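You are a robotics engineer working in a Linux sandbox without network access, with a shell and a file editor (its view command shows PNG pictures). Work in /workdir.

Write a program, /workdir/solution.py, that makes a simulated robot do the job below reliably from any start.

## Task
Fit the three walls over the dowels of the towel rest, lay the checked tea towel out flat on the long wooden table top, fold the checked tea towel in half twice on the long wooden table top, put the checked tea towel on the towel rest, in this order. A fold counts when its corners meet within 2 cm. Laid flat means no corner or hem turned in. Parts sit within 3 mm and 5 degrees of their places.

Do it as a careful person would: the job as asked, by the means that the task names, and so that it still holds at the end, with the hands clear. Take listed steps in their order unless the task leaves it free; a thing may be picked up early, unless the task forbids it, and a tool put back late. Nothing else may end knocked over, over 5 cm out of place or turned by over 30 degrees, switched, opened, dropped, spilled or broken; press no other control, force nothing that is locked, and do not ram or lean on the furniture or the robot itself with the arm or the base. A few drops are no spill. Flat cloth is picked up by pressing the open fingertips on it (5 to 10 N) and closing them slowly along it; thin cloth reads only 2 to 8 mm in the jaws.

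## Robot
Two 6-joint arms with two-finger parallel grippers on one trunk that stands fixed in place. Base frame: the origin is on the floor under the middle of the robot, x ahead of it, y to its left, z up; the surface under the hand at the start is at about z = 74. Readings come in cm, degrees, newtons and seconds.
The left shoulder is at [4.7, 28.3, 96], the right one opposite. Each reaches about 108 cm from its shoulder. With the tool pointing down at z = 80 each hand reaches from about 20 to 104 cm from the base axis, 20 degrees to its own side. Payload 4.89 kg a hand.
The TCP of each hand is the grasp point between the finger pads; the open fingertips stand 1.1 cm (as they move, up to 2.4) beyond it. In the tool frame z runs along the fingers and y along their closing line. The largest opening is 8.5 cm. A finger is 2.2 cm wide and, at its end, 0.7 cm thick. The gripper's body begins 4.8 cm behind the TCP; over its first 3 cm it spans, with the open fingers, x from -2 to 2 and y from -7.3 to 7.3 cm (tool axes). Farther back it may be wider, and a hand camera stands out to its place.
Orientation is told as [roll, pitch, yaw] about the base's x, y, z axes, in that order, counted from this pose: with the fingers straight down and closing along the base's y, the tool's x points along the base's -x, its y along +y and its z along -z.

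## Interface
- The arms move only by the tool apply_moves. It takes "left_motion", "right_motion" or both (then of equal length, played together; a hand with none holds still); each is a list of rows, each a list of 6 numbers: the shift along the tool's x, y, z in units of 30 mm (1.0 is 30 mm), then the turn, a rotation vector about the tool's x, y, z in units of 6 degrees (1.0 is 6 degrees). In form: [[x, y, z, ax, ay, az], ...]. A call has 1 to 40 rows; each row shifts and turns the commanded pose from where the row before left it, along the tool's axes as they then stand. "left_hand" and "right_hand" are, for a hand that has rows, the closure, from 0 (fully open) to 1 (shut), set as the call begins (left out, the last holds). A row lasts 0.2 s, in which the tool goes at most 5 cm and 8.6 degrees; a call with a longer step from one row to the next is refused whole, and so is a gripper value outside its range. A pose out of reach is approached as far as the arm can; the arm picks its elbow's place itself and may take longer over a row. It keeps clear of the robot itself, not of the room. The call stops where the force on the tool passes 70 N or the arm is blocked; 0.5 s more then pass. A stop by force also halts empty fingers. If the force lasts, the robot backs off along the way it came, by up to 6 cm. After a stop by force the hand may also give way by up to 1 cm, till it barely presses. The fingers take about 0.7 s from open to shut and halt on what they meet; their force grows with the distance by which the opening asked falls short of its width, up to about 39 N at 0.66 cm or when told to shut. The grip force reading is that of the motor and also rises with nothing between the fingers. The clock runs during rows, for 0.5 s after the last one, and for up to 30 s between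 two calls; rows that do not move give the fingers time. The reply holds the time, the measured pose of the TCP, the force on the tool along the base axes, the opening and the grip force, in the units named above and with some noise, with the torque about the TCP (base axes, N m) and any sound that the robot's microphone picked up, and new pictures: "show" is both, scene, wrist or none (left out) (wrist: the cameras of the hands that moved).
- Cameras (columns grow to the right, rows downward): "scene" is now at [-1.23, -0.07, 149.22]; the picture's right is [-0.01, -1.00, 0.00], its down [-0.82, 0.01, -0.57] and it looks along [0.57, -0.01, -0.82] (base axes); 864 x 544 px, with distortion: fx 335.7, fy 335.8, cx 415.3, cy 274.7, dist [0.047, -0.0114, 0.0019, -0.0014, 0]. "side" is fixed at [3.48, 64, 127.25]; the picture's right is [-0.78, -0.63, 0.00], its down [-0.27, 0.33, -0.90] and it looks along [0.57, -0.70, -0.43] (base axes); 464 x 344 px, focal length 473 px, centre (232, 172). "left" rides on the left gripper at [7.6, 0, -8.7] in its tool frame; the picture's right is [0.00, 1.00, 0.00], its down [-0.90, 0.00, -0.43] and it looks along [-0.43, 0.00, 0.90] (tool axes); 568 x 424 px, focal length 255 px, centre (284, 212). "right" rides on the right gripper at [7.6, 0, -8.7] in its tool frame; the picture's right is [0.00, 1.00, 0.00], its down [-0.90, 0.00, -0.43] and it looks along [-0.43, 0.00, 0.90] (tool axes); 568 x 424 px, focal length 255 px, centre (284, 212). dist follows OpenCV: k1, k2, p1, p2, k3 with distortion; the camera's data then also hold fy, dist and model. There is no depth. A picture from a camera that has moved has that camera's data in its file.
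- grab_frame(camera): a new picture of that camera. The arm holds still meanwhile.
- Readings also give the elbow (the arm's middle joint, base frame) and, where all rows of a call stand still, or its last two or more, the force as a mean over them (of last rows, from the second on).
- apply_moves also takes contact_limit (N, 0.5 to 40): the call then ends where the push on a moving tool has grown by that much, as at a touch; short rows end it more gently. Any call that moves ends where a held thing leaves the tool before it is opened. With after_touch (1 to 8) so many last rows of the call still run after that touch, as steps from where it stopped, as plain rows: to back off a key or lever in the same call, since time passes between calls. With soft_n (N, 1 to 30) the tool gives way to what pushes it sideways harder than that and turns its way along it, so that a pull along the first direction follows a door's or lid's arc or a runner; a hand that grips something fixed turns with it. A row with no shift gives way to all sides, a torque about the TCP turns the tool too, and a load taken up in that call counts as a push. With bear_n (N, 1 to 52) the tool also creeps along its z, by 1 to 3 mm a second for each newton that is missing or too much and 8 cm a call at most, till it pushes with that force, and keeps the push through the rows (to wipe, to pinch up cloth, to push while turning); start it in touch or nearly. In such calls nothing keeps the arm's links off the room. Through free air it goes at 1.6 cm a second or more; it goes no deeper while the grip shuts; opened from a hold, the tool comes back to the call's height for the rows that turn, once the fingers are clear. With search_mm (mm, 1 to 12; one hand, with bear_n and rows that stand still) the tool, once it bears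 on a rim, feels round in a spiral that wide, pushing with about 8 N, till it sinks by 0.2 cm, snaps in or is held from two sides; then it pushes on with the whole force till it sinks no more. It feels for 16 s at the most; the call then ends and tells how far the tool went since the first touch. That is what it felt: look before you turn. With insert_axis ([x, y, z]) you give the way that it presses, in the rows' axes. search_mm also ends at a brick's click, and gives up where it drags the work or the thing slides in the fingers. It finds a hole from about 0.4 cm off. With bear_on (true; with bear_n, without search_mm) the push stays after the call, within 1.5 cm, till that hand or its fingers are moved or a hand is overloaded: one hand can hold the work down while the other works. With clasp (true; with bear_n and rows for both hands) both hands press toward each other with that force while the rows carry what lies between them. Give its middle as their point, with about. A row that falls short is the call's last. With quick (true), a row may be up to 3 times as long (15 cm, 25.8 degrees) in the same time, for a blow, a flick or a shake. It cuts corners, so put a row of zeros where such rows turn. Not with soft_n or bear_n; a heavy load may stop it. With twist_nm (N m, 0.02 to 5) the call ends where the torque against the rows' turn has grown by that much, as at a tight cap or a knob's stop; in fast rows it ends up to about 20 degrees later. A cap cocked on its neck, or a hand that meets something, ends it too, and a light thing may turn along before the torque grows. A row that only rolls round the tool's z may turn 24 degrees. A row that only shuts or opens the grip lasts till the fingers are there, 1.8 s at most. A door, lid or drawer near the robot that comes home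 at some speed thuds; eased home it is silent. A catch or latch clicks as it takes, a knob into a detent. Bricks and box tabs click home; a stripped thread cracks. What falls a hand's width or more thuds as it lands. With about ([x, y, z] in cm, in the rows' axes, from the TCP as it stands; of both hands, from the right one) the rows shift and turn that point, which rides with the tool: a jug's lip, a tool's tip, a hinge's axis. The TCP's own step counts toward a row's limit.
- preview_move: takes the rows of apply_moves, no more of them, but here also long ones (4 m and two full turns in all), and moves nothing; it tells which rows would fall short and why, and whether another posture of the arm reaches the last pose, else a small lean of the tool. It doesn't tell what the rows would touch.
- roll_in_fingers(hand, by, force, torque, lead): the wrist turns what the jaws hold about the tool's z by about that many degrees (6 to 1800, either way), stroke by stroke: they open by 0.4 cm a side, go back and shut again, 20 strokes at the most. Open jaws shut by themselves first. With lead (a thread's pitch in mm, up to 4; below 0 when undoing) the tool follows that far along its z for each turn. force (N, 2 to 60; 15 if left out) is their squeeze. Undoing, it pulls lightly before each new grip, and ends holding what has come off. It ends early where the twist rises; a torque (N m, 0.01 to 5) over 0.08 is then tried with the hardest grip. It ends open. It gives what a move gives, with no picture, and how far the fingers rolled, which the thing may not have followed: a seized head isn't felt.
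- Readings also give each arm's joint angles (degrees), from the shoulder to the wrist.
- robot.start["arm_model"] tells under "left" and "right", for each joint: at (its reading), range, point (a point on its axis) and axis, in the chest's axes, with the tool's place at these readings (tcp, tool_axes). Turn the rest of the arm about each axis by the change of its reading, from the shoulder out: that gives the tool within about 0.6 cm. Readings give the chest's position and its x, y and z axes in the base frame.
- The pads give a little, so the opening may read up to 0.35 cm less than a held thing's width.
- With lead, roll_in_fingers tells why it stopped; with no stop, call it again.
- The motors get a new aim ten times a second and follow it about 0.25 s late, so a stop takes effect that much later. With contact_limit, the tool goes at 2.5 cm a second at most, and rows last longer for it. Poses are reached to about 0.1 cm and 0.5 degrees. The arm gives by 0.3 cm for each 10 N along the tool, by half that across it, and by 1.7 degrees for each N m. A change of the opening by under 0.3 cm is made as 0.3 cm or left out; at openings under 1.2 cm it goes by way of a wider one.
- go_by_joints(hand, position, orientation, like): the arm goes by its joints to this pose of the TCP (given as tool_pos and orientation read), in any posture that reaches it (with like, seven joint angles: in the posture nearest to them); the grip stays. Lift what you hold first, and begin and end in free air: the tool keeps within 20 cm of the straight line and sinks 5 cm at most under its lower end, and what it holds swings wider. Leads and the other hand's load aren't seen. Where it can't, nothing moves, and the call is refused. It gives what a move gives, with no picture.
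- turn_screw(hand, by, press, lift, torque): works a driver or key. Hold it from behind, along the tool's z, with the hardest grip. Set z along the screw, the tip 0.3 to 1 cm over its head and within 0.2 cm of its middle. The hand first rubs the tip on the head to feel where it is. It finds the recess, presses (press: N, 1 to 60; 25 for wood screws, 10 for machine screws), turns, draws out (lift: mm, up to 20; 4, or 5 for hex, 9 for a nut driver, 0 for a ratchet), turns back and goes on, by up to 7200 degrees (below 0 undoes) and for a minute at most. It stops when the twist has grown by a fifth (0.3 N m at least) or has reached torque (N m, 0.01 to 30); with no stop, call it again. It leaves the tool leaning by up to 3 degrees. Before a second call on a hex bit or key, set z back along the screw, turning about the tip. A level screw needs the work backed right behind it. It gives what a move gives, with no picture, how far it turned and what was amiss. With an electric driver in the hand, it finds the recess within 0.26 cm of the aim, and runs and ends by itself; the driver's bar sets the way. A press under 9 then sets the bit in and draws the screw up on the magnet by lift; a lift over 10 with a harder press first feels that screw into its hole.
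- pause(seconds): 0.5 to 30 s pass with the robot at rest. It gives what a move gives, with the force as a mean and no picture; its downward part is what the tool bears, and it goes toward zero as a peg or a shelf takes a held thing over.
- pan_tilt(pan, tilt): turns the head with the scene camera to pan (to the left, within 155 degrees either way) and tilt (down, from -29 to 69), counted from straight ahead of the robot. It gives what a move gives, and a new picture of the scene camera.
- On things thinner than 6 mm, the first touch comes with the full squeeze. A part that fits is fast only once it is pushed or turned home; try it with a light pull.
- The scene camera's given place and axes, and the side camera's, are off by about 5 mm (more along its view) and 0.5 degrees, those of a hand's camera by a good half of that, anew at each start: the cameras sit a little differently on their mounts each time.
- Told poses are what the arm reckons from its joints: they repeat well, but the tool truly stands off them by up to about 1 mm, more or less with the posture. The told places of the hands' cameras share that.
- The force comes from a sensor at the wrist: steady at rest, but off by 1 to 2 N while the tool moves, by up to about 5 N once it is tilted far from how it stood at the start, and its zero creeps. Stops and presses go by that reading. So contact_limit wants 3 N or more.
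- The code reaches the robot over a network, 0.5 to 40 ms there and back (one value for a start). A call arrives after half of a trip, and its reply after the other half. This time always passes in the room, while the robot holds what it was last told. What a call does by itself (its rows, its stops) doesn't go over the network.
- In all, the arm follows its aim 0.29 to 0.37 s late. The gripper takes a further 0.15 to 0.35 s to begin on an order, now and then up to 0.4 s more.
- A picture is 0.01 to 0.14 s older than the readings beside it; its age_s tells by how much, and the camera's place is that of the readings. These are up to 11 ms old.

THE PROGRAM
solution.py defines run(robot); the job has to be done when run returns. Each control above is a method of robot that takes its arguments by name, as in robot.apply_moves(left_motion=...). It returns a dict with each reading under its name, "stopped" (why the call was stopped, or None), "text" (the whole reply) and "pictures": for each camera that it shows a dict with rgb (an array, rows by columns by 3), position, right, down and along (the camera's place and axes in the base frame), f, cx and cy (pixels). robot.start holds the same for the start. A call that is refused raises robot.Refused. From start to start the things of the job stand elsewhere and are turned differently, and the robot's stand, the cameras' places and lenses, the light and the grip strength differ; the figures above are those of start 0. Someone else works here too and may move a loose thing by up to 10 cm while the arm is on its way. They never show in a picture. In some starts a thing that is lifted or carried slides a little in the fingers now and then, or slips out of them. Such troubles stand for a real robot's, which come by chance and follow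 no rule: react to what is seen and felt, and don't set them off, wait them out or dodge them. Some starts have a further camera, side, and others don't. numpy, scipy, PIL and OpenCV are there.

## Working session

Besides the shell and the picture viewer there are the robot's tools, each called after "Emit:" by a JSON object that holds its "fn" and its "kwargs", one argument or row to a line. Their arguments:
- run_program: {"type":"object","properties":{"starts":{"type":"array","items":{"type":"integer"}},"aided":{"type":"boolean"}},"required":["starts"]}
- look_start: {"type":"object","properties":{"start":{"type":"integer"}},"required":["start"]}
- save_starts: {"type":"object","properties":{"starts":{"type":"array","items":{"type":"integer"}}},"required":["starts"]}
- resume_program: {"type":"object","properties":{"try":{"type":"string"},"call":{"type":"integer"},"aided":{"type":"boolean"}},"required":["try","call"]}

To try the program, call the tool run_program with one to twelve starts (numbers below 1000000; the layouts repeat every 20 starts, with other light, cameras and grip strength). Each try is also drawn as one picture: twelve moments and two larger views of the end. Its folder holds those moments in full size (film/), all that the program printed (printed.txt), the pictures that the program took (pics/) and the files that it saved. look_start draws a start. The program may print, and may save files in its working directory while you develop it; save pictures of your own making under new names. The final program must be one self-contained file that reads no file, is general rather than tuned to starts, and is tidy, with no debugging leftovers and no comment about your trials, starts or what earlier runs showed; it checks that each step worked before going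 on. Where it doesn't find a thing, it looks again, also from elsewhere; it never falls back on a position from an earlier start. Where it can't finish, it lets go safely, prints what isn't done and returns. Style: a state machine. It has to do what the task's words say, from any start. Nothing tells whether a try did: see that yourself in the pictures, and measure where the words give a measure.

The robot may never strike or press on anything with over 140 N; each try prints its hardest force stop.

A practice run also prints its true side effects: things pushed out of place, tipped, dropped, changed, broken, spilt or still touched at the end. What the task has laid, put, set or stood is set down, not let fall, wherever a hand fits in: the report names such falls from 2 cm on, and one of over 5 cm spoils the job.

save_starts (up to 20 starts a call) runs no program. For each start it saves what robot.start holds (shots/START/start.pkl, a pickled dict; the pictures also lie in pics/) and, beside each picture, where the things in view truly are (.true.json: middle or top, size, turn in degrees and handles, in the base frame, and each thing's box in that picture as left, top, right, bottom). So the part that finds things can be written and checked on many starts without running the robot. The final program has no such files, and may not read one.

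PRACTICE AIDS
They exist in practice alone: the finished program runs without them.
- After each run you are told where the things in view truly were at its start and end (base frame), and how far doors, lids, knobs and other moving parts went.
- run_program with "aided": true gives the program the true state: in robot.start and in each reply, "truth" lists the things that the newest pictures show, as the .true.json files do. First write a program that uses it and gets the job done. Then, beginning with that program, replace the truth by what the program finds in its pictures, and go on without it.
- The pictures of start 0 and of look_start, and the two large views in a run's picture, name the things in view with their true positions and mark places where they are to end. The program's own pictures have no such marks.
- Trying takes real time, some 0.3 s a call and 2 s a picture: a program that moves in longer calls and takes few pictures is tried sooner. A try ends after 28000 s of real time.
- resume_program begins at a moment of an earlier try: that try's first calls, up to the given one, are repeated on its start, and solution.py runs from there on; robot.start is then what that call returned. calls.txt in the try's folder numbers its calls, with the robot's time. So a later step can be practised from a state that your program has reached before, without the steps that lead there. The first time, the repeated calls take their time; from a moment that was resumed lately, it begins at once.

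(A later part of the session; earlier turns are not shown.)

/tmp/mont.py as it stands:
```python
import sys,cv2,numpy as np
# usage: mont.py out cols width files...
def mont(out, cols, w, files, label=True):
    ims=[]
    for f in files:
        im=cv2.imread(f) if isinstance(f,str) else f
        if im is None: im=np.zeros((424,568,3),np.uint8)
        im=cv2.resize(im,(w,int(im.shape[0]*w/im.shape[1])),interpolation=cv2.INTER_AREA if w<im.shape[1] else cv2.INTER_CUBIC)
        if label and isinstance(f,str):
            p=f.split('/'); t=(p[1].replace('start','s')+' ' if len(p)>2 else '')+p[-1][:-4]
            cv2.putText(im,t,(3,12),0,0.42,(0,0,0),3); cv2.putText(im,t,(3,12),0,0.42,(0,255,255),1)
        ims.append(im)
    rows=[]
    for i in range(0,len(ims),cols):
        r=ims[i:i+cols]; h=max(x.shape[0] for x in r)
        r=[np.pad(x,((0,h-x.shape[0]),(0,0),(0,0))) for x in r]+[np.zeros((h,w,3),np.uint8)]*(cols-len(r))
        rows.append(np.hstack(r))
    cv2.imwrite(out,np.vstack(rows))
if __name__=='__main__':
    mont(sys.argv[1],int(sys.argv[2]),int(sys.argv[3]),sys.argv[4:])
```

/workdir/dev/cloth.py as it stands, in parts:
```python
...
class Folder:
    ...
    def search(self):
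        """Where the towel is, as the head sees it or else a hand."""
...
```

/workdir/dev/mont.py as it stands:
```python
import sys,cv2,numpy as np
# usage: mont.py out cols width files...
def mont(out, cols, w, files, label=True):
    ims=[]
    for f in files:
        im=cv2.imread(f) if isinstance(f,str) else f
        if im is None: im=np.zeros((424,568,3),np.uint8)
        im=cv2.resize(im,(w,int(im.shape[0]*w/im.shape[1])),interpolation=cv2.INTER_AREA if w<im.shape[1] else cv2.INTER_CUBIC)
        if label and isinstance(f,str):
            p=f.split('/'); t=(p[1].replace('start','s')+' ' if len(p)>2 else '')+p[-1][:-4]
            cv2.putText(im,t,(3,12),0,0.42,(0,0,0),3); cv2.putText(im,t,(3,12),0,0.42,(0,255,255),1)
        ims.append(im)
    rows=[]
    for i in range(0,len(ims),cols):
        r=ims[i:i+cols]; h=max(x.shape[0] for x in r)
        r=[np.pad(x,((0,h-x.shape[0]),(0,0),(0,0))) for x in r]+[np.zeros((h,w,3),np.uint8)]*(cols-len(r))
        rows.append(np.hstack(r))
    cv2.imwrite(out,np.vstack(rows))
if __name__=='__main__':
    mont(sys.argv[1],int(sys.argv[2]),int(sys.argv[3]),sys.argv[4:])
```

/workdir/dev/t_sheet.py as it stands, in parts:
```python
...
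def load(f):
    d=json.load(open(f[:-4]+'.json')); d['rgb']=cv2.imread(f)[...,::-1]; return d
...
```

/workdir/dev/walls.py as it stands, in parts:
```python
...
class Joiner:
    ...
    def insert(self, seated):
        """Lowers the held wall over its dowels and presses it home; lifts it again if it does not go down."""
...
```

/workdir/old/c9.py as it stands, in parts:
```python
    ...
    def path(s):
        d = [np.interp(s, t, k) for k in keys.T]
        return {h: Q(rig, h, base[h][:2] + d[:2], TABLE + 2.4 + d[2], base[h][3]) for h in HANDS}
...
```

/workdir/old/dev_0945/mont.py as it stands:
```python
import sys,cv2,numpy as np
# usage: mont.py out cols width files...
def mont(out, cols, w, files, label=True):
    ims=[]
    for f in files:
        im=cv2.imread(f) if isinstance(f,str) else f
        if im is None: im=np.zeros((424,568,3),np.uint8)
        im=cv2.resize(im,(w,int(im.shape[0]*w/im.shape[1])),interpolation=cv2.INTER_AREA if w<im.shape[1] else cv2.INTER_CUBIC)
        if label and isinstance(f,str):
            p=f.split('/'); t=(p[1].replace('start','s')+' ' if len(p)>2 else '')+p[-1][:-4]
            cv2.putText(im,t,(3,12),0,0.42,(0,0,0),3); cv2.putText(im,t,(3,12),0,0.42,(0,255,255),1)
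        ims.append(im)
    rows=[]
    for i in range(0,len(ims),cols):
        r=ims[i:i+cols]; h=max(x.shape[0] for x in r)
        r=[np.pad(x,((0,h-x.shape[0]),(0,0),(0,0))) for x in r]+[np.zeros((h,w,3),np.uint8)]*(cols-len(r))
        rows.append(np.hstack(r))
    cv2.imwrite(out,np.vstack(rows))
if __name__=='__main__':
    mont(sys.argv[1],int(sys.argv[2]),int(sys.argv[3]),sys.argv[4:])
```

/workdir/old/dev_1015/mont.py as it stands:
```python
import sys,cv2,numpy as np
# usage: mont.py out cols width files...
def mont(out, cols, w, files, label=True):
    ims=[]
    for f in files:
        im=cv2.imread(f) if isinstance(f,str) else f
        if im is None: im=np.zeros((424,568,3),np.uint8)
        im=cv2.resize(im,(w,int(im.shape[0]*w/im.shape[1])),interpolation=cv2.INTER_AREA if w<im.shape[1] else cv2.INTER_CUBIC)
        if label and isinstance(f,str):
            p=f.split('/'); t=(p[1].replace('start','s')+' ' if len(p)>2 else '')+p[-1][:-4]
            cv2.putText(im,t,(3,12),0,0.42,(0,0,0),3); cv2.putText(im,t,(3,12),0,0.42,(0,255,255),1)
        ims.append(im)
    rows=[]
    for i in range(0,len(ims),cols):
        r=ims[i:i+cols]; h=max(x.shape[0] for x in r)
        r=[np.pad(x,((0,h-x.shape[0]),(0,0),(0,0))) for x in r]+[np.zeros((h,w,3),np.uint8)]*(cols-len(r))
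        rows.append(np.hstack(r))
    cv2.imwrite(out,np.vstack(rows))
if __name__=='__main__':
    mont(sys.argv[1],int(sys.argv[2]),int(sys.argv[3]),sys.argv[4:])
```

View /workdir/v/a.png

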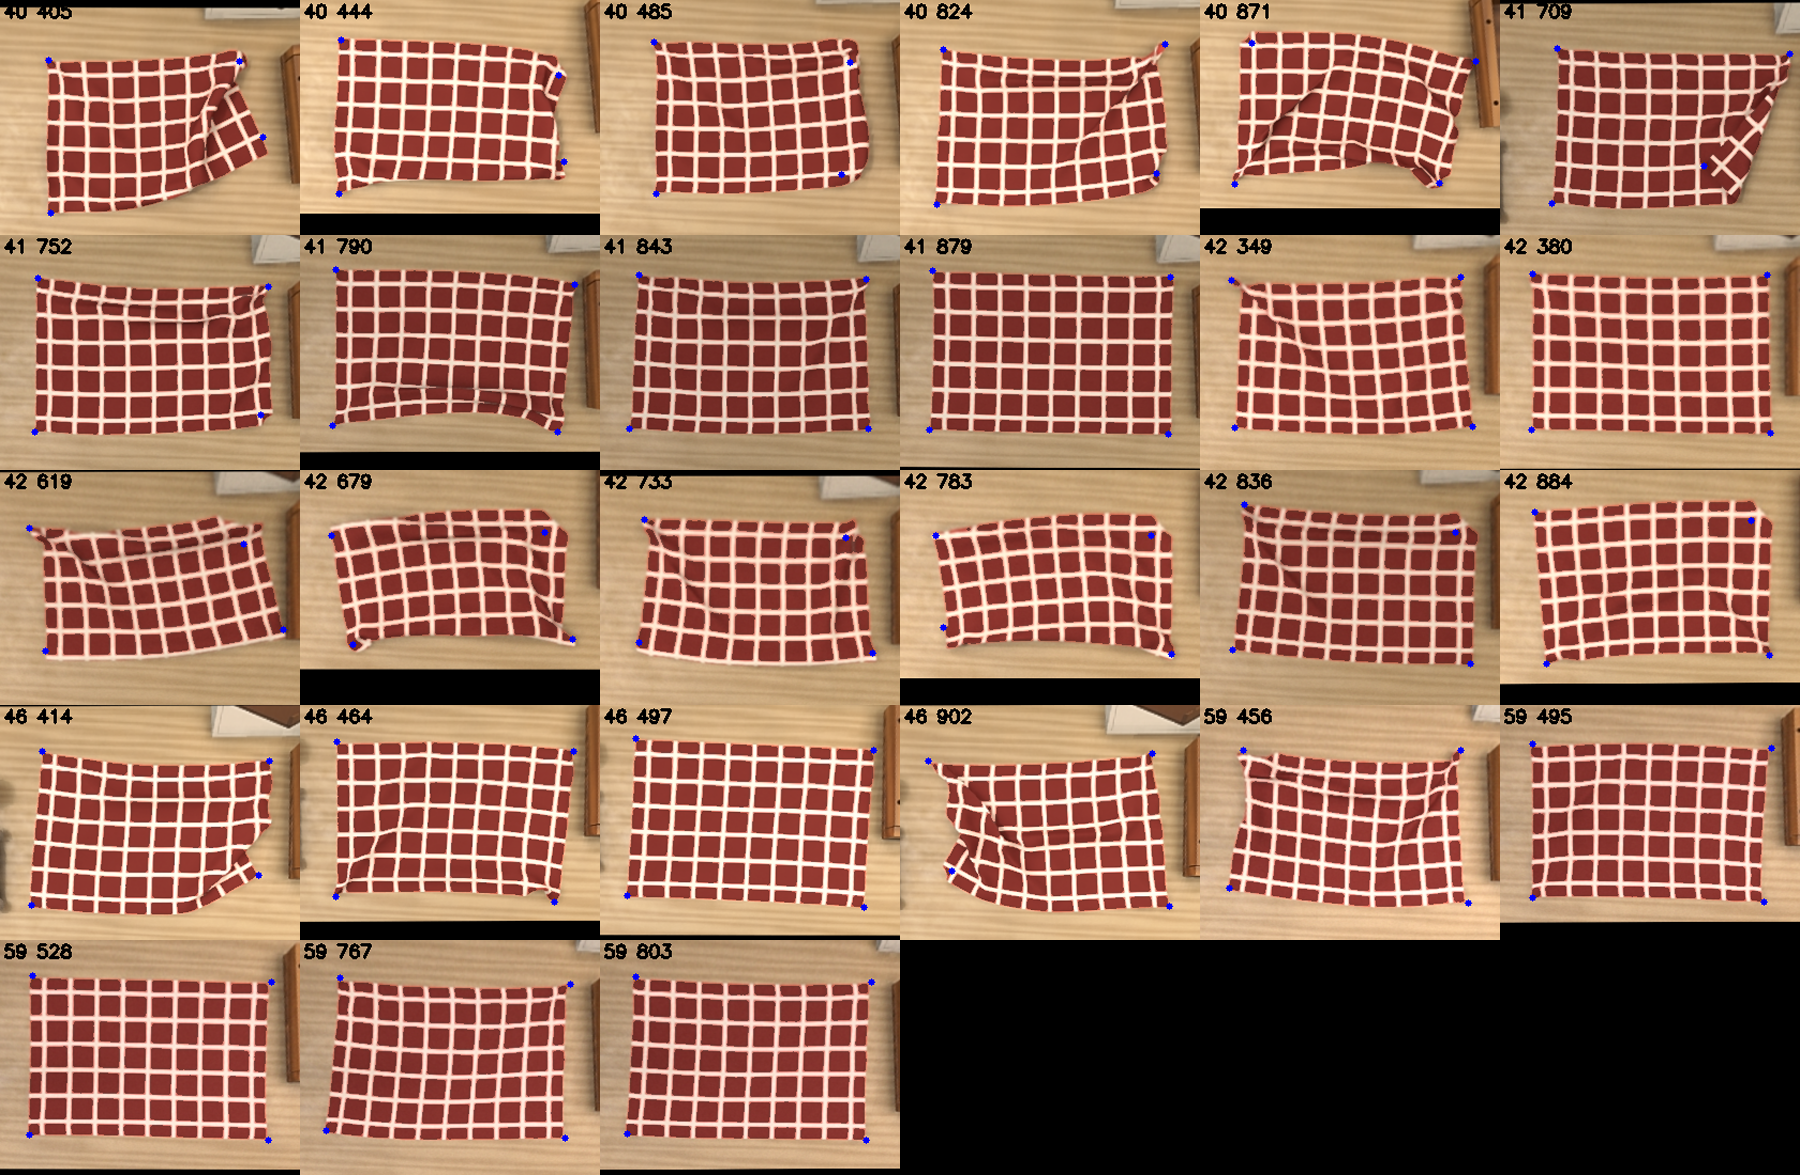

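```bash
cd /workdir; cat > /tmp/t.py <<'E'
import json,numpy as np
E={1:20,16:20,2:25,12:25,6:35,7:35,8:35,18:35,13:40,10:50}
for n in range(20):
    T=json.load(open(f'/workdir/shots/{n}/pics/000_scene.true.json')); T=T if isinstance(T,list) else T['things']
    r=[t for t in T if t['name']=='towel rest'][0]; e=E.get(n,30)
    s='%2d e%d rest %.0f %.0f |'%(n,e,r['centre'][0]-e,r['centre'][1])
    for t in T:
        if any(k in t['name'] for k in ('wall','towel','table')): continue
        c=t.get('centre') or t.get('top'); 
        s+=' %s (%.0f,%.0f) %s y%.0f;'%(t['name'][:9],c[0]-e,c[1]-r['centre'][1],[round(v) for v in t.get('size',[])],t.get('yaw',0))
    print(s)
E
python3 /tmp/t.py; python3 - <<'E'
import sys; sys.path.insert(0,'/workdir/dev')
from mont import mont; import cv2
mont('/workdir/v/a.png',2,860,[cv2.imread(f'/workdir/shots/{n}/pics/000_scene.png')[60:400] for n in (1,16,2,12)])
E
```

```text
 0 e30 rest 30 -20 | sponge bo (34,-35) [9, 6, 4] y-90; descaler  (24,-28) [7, 4, 3] y0; scourer b (22,-36) [6, 5, 4] y0; glove box (11,-28) [10, 5, 3] y0; dish soap (9,-36) [8, 5, 3] y0; brown car (27,-52) [] y0;
 1 e20 rest 31 -16 | descaler  (24,-37) [7, 4, 3] y0;
 2 e25 rest 31 -27 | descaler  (24,-31) [7, 4, 3] y0; sponge bo (34,-38) [9, 6, 4] y-90; scourer b (22,-39) [6, 5, 4] y0; glove box (11,-31) [10, 5, 3] y0;
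 3 e30 rest 30 -26 | descaler  (24,-27) [7, 4, 3] y0; glove box (11,-27) [10, 5, 3] y0; sponge bo (34,-34) [9, 6, 4] y-90; scourer b (22,-35) [6, 5, 4] y0;
 4 e30 rest 30 -19 | descaler  (24,-34) [7, 4, 3] y0; sponge bo (34,-42) [9, 6, 4] y-90; scourer b (22,-43) [6, 5, 4] y0; glove box (11,-34) [10, 5, 3] y0; cutlery c (34,81) [6, 5, 8] y-90;
 5 e30 rest 30 -26 | descaler  (24,-27) [7, 4, 3] y0; sponge bo (34,-34) [9, 6, 4] y-90; scourer b (22,-35) [6, 5, 4] y0; glove box (11,-27) [10, 5, 3] y0;
 6 e35 rest 29 -27 | descaler  (24,-41) [7, 4, 3] y0; glove box (11,-41) [10, 5, 3] y0; sponge bo (34,-49) [9, 6, 4] y-90; scourer b (22,-50) [6, 5, 4] y0;
 7 e35 rest 29 -21 | descaler  (24,-32) [7, 4, 3] y0; sponge bo (34,-40) [9, 6, 4] y-90; scourer b (22,-41) [6, 5, 4] y0; glove box (11,-32) [10, 5, 3] y0; dish soap (9,-41) [8, 5, 3] y0;
 8 e35 rest 30 -29 | descaler  (24,-34) [7, 4, 3] y0; glove box (11,-34) [10, 5, 3] y0; scourer b (22,-42) [6, 5, 4] y0; sponge bo (34,-41) [9, 6, 4] y-90; dish soap (9,-42) [8, 5, 3] y0;
 9 e30 rest 32 -28 | descaler  (24,-25) [7, 4, 3] y0; glove box (11,-25) [10, 5, 3] y0; scourer b (22,-33) [6, 5, 4] y0; sponge bo (34,-32) [9, 6, 4] y-90;
10 e50 rest 31 -15 | glove box (11,-38) [10, 5, 3] y0;
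11 e30 rest 31 -20 | descaler  (24,-33) [7, 4, 3] y0; glove box (11,-33) [10, 5, 3] y0;
12 e25 rest 31 -28 | descaler  (24,-30) [7, 4, 3] y0; sponge bo (34,-38) [9, 6, 4] y-90; scourer b (22,-39) [6, 5, 4] y0; glove box (11,-30) [10, 5, 3] y0;
13 e40 rest 31 -21 | descaler  (24,-32) [7, 4, 3] y0; glove box (11,-32) [10, 5, 3] y0; scourer b (22,-40) [6, 5, 4] y0; sponge bo (34,-39) [9, 6, 4] y-90; dish soap (9,-40) [8, 5, 3] y0;
14 e30 rest 31 -23 | descaler  (24,-30) [7, 4, 3] y0; glove box (11,-30) [10, 5, 3] y0; sponge bo (34,-38) [9, 6, 4] y-90; scourer b (22,-38) [6, 5, 4] y0; dish soap (9,-38) [8, 5, 3] y0;
15 e30 rest 30 -16 | descaler  (24,-37) [7, 4, 3] y0; sponge bo (34,-44) [9, 6, 4] y-90; scourer b (22,-45) [6, 5, 4] y0; glove box (11,-37) [10, 5, 3] y0;
16 e20 rest 30 -24 | sponge bo (34,-47) [9, 6, 4] y-90; descaler  (24,-39) [7, 4, 3] y0; scourer b (22,-48) [6, 5, 4] y0; glove box (11,-39) [10, 5, 3] y0;
17 e30 rest 31 -32 | descaler  (24,-21) [7, 4, 3] y0; sponge bo (34,-28) [9, 6, 4] y-90; scourer b (22,-29) [6, 5, 4] y0; glove box (11,-21) [10, 5, 3] y0; dish soap (9,-29) [8, 5, 3] y0;
18 e35 rest 31 -14 | descaler  (24,-34) [7, 4, 3] y0; cutlery c (34,82) [6, 5, 8] y-90; glove box (11,-34) [10, 5, 3] y0;
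19 e30 rest 29 -18 | descaler  (24,-35) [7, 4, 3] y0; sponge bo (34,-43) [9, 6, 4] y-90; scourer b (22,-44) [6, 5, 4] y0; glove box (11,-35) [10, 5, 3] y0;
```

View /workdir/v/a.png

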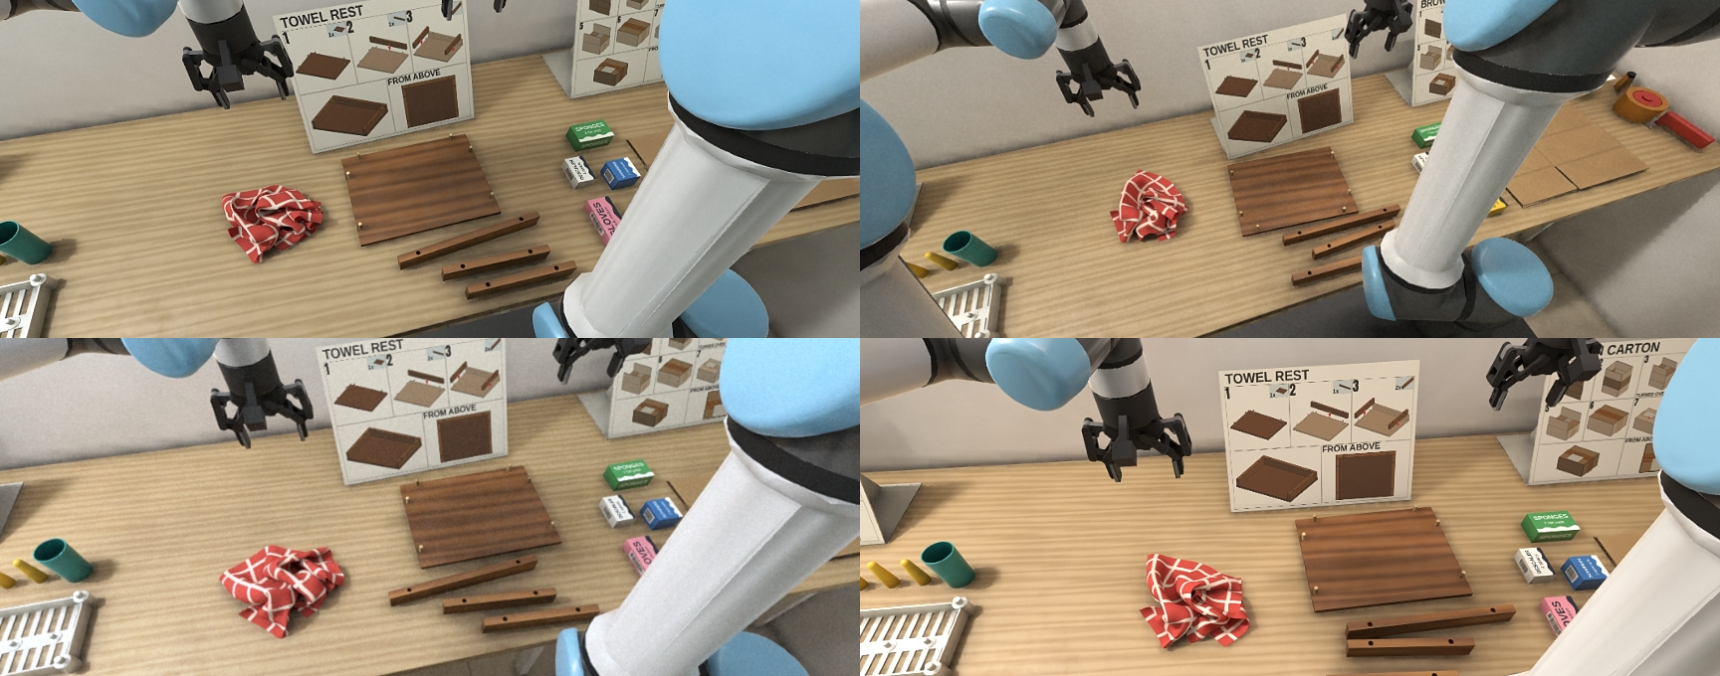

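```bash
cd /workdir; ls -d runs/* | sed 's/_start.*//' | uniq -c | awk '$1>6'; for d in runs/004_*; do echo $d $(stat -c %y $d/* | sort | sed -n '1p;$p' | cut -c12-19); done; for d in runs/042_*; do echo $d $(stat -c %y $d/* $d/pics/* | sort | sed -n '1p;$p' | cut -c12-19) $(tail -1 $d/log.txt | cut -c1-14); done
```

```text
      8 runs/004
runs/004_start0 00:00:00 03:01:58
runs/004_start1 00:00:00 03:01:20
runs/004_start10 00:00:00 03:01:10
runs/004_start13 00:00:00 03:01:11
runs/004_start16 00:00:00 03:01:08
runs/004_start19 00:00:00 03:01:58
runs/004_start29 00:00:00 03:01:10
runs/004_start6 00:00:00 03:01:09
runs/042_start40 00:00:00 11:07:04 [2945|911.0] S
runs/042_start41 00:00:00 11:03:33 [2727|913.0] S
runs/042_start42 00:00:00 11:06:13 [2904|918.5] S
runs/042_start46 00:00:00 11:10:17 [3143|907.4] S
runs/042_start50 00:00:00 10:39:29 [1298|840.5] S
runs/042_start59 00:00:00 11:07:23 [2964|908.0] S
```

```bash
cd /workdir; cat > /tmp/t.py <<'E'
import re,glob,ast,numpy as np
np.set_printoptions(precision=1,suppress=True,linewidth=200)
for d in sorted(glob.glob('/workdir/runs/042_*')):
    for l in open(d+'/log.txt'):
        m=re.search(r'\| *([\d.]+)\] +(seen|hanging.*?|tent) (\[\[.*\]\]) ([\d.]+)',l)
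        if not m: continue
        K=np.array(ast.literal_eval(m.group(3)))
        g=sorted(np.linalg.norm(K[i]-K[j]) for i in range(4) for j in range(i))
        if m.group(2)=='seen' and g[1]<1.5 and g[2]>25:
            o=np.lexsort((K[:,2],K[:,0]>K[:,0].mean())); K=K[o]; print(d[-2:],m.group(1),'half top-bottom',K[1]-K[0],K[3]-K[2])
        elif g[-1]<7:
            K=K[np.argsort(-K[:,2])] if m.group(2)=='seen' else K[np.argsort(K[:,0])]; print(d[-2:],m.group(1),m.group(2)[:7],'dx',K[:,0]-K[:,0].mean(),'dy',K[:,1]-K[:,1].mean(),'z',K[:,2],'max %.1f'%g[-1])
E
python3 /tmp/t.py; grep -o '"own_corners.*' runs/042_start46/printed.txt | head -3; python3 - <<'E'
import json
T=json.load(open('/workdir/shots/0/pics/000_scene.true.json')); T=T if isinstance(T,list) else T['things']
for t in T:
    if 'towel' in t['name']: print(t)
E
```

```text
42 420.3 half top-bottom [0.9 0.5 0.1] [0.6 0.  0.5]
42 456.3 hanging dx [-1.1 -0.9  0.6  1.5] dy [-0.4 -1.1  1.1  0.2] z [76.5 74.5 77.6 77. ] max 4.1
42 481.8 seen dx [-0.2 -1.  -0.7  2. ] dy [ 0.1  0.9 -0.2 -1. ] z [75.1 74.5 74.1 74.1] max 3.6
46 534.8 half top-bottom [-0.5  0.4  0.6] [-0.4  0.7  0.1]
46 562.3 hanging dx [-0.5 -0.1  0.3  0.4] dy [ 0.4 -0.4 -0.1  0.2] z [76.8 76.  76.4 77. ] max 1.3
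46 588.5 seen dx [ 0.   0.4  0.5 -1. ] dy [ 0.1 -0.3 -0.5  0.5] z [74.7 74.5 74.1 74.1] max 1.8
59 566.6 half top-bottom [-0.1  0.4  0.2] [0.  0.5 0.3]
59 604.3 hanging dx [-1.5 -0.7  0.8  1.4] dy [ 0.2 -0.2 -0.2  0.1] z [77.2 76.5 76.9 78.1] max 3.0
59 625.8 seen dx [-0.6  0.3 -0.3  0.5] dy [ 0.1 -0.2  0.3 -0.3] z [74.9 74.8 74.1 74.1] max 1.4
59 840.6 half top-bottom [-0.6  0.3  0.1] [-0.7  0.7  0.2]
59 881.1 hanging dx [-0.7 -0.7  0.4  0.8] dy [ 0.3 -0.2 -0.2  0.1] z [77.  76.3 76.3 77.4] max 1.9
59 903.6 seen dx [-0.5 -0.8  0.6  0.7] dy [ 0.1  0.3 -0.4  0. ] z [74.6 74.3 74.3 74.1] max 1.6
{'name': 'towel rest', 'centre': [59.5, -20.5, 75.5], 'size': [31.4, 24.0, 3.0], 'yaw': -85.0, 'tilt': 0, 'foot_top_z': [74.0, 77.0], 'box': [426, 215, 552, 292]}
{'name': 'checked tea towel', 'centre': [58.2, 27.0, 76.5], 'corners': [[50.2, 30.6, 74.1], [56.3, 17.3, 74.3], [70.5, 26.6, 74.1], [61.0, 36.7, 74.9]], 'top_z': 81.4, 'own_corners': [[62.2, 36.5, 76.3], [50.5, 26.9, 75.8], [50.6, 21.5, 77.7], [67.2, 25.4, 74.1]], 'lies_open': 0.21, 'box': [281, 219, 350, 279]}
{'name': 'towel rest', 'top': [58.6, -20.6, 75.2], 'size': [27.6, 21.8], 'yaw': -85.0}
{'name': 'towel rest leaflet', 'centre': [86.9, -10.6, 87.3], 'size': [42.0, 19.3, 26.5], 'yaw': -89.0, 'tilt': 0, 'foot_top_z': [74.0, 100.5], 'box': [375, 99, 528, 209]}
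```

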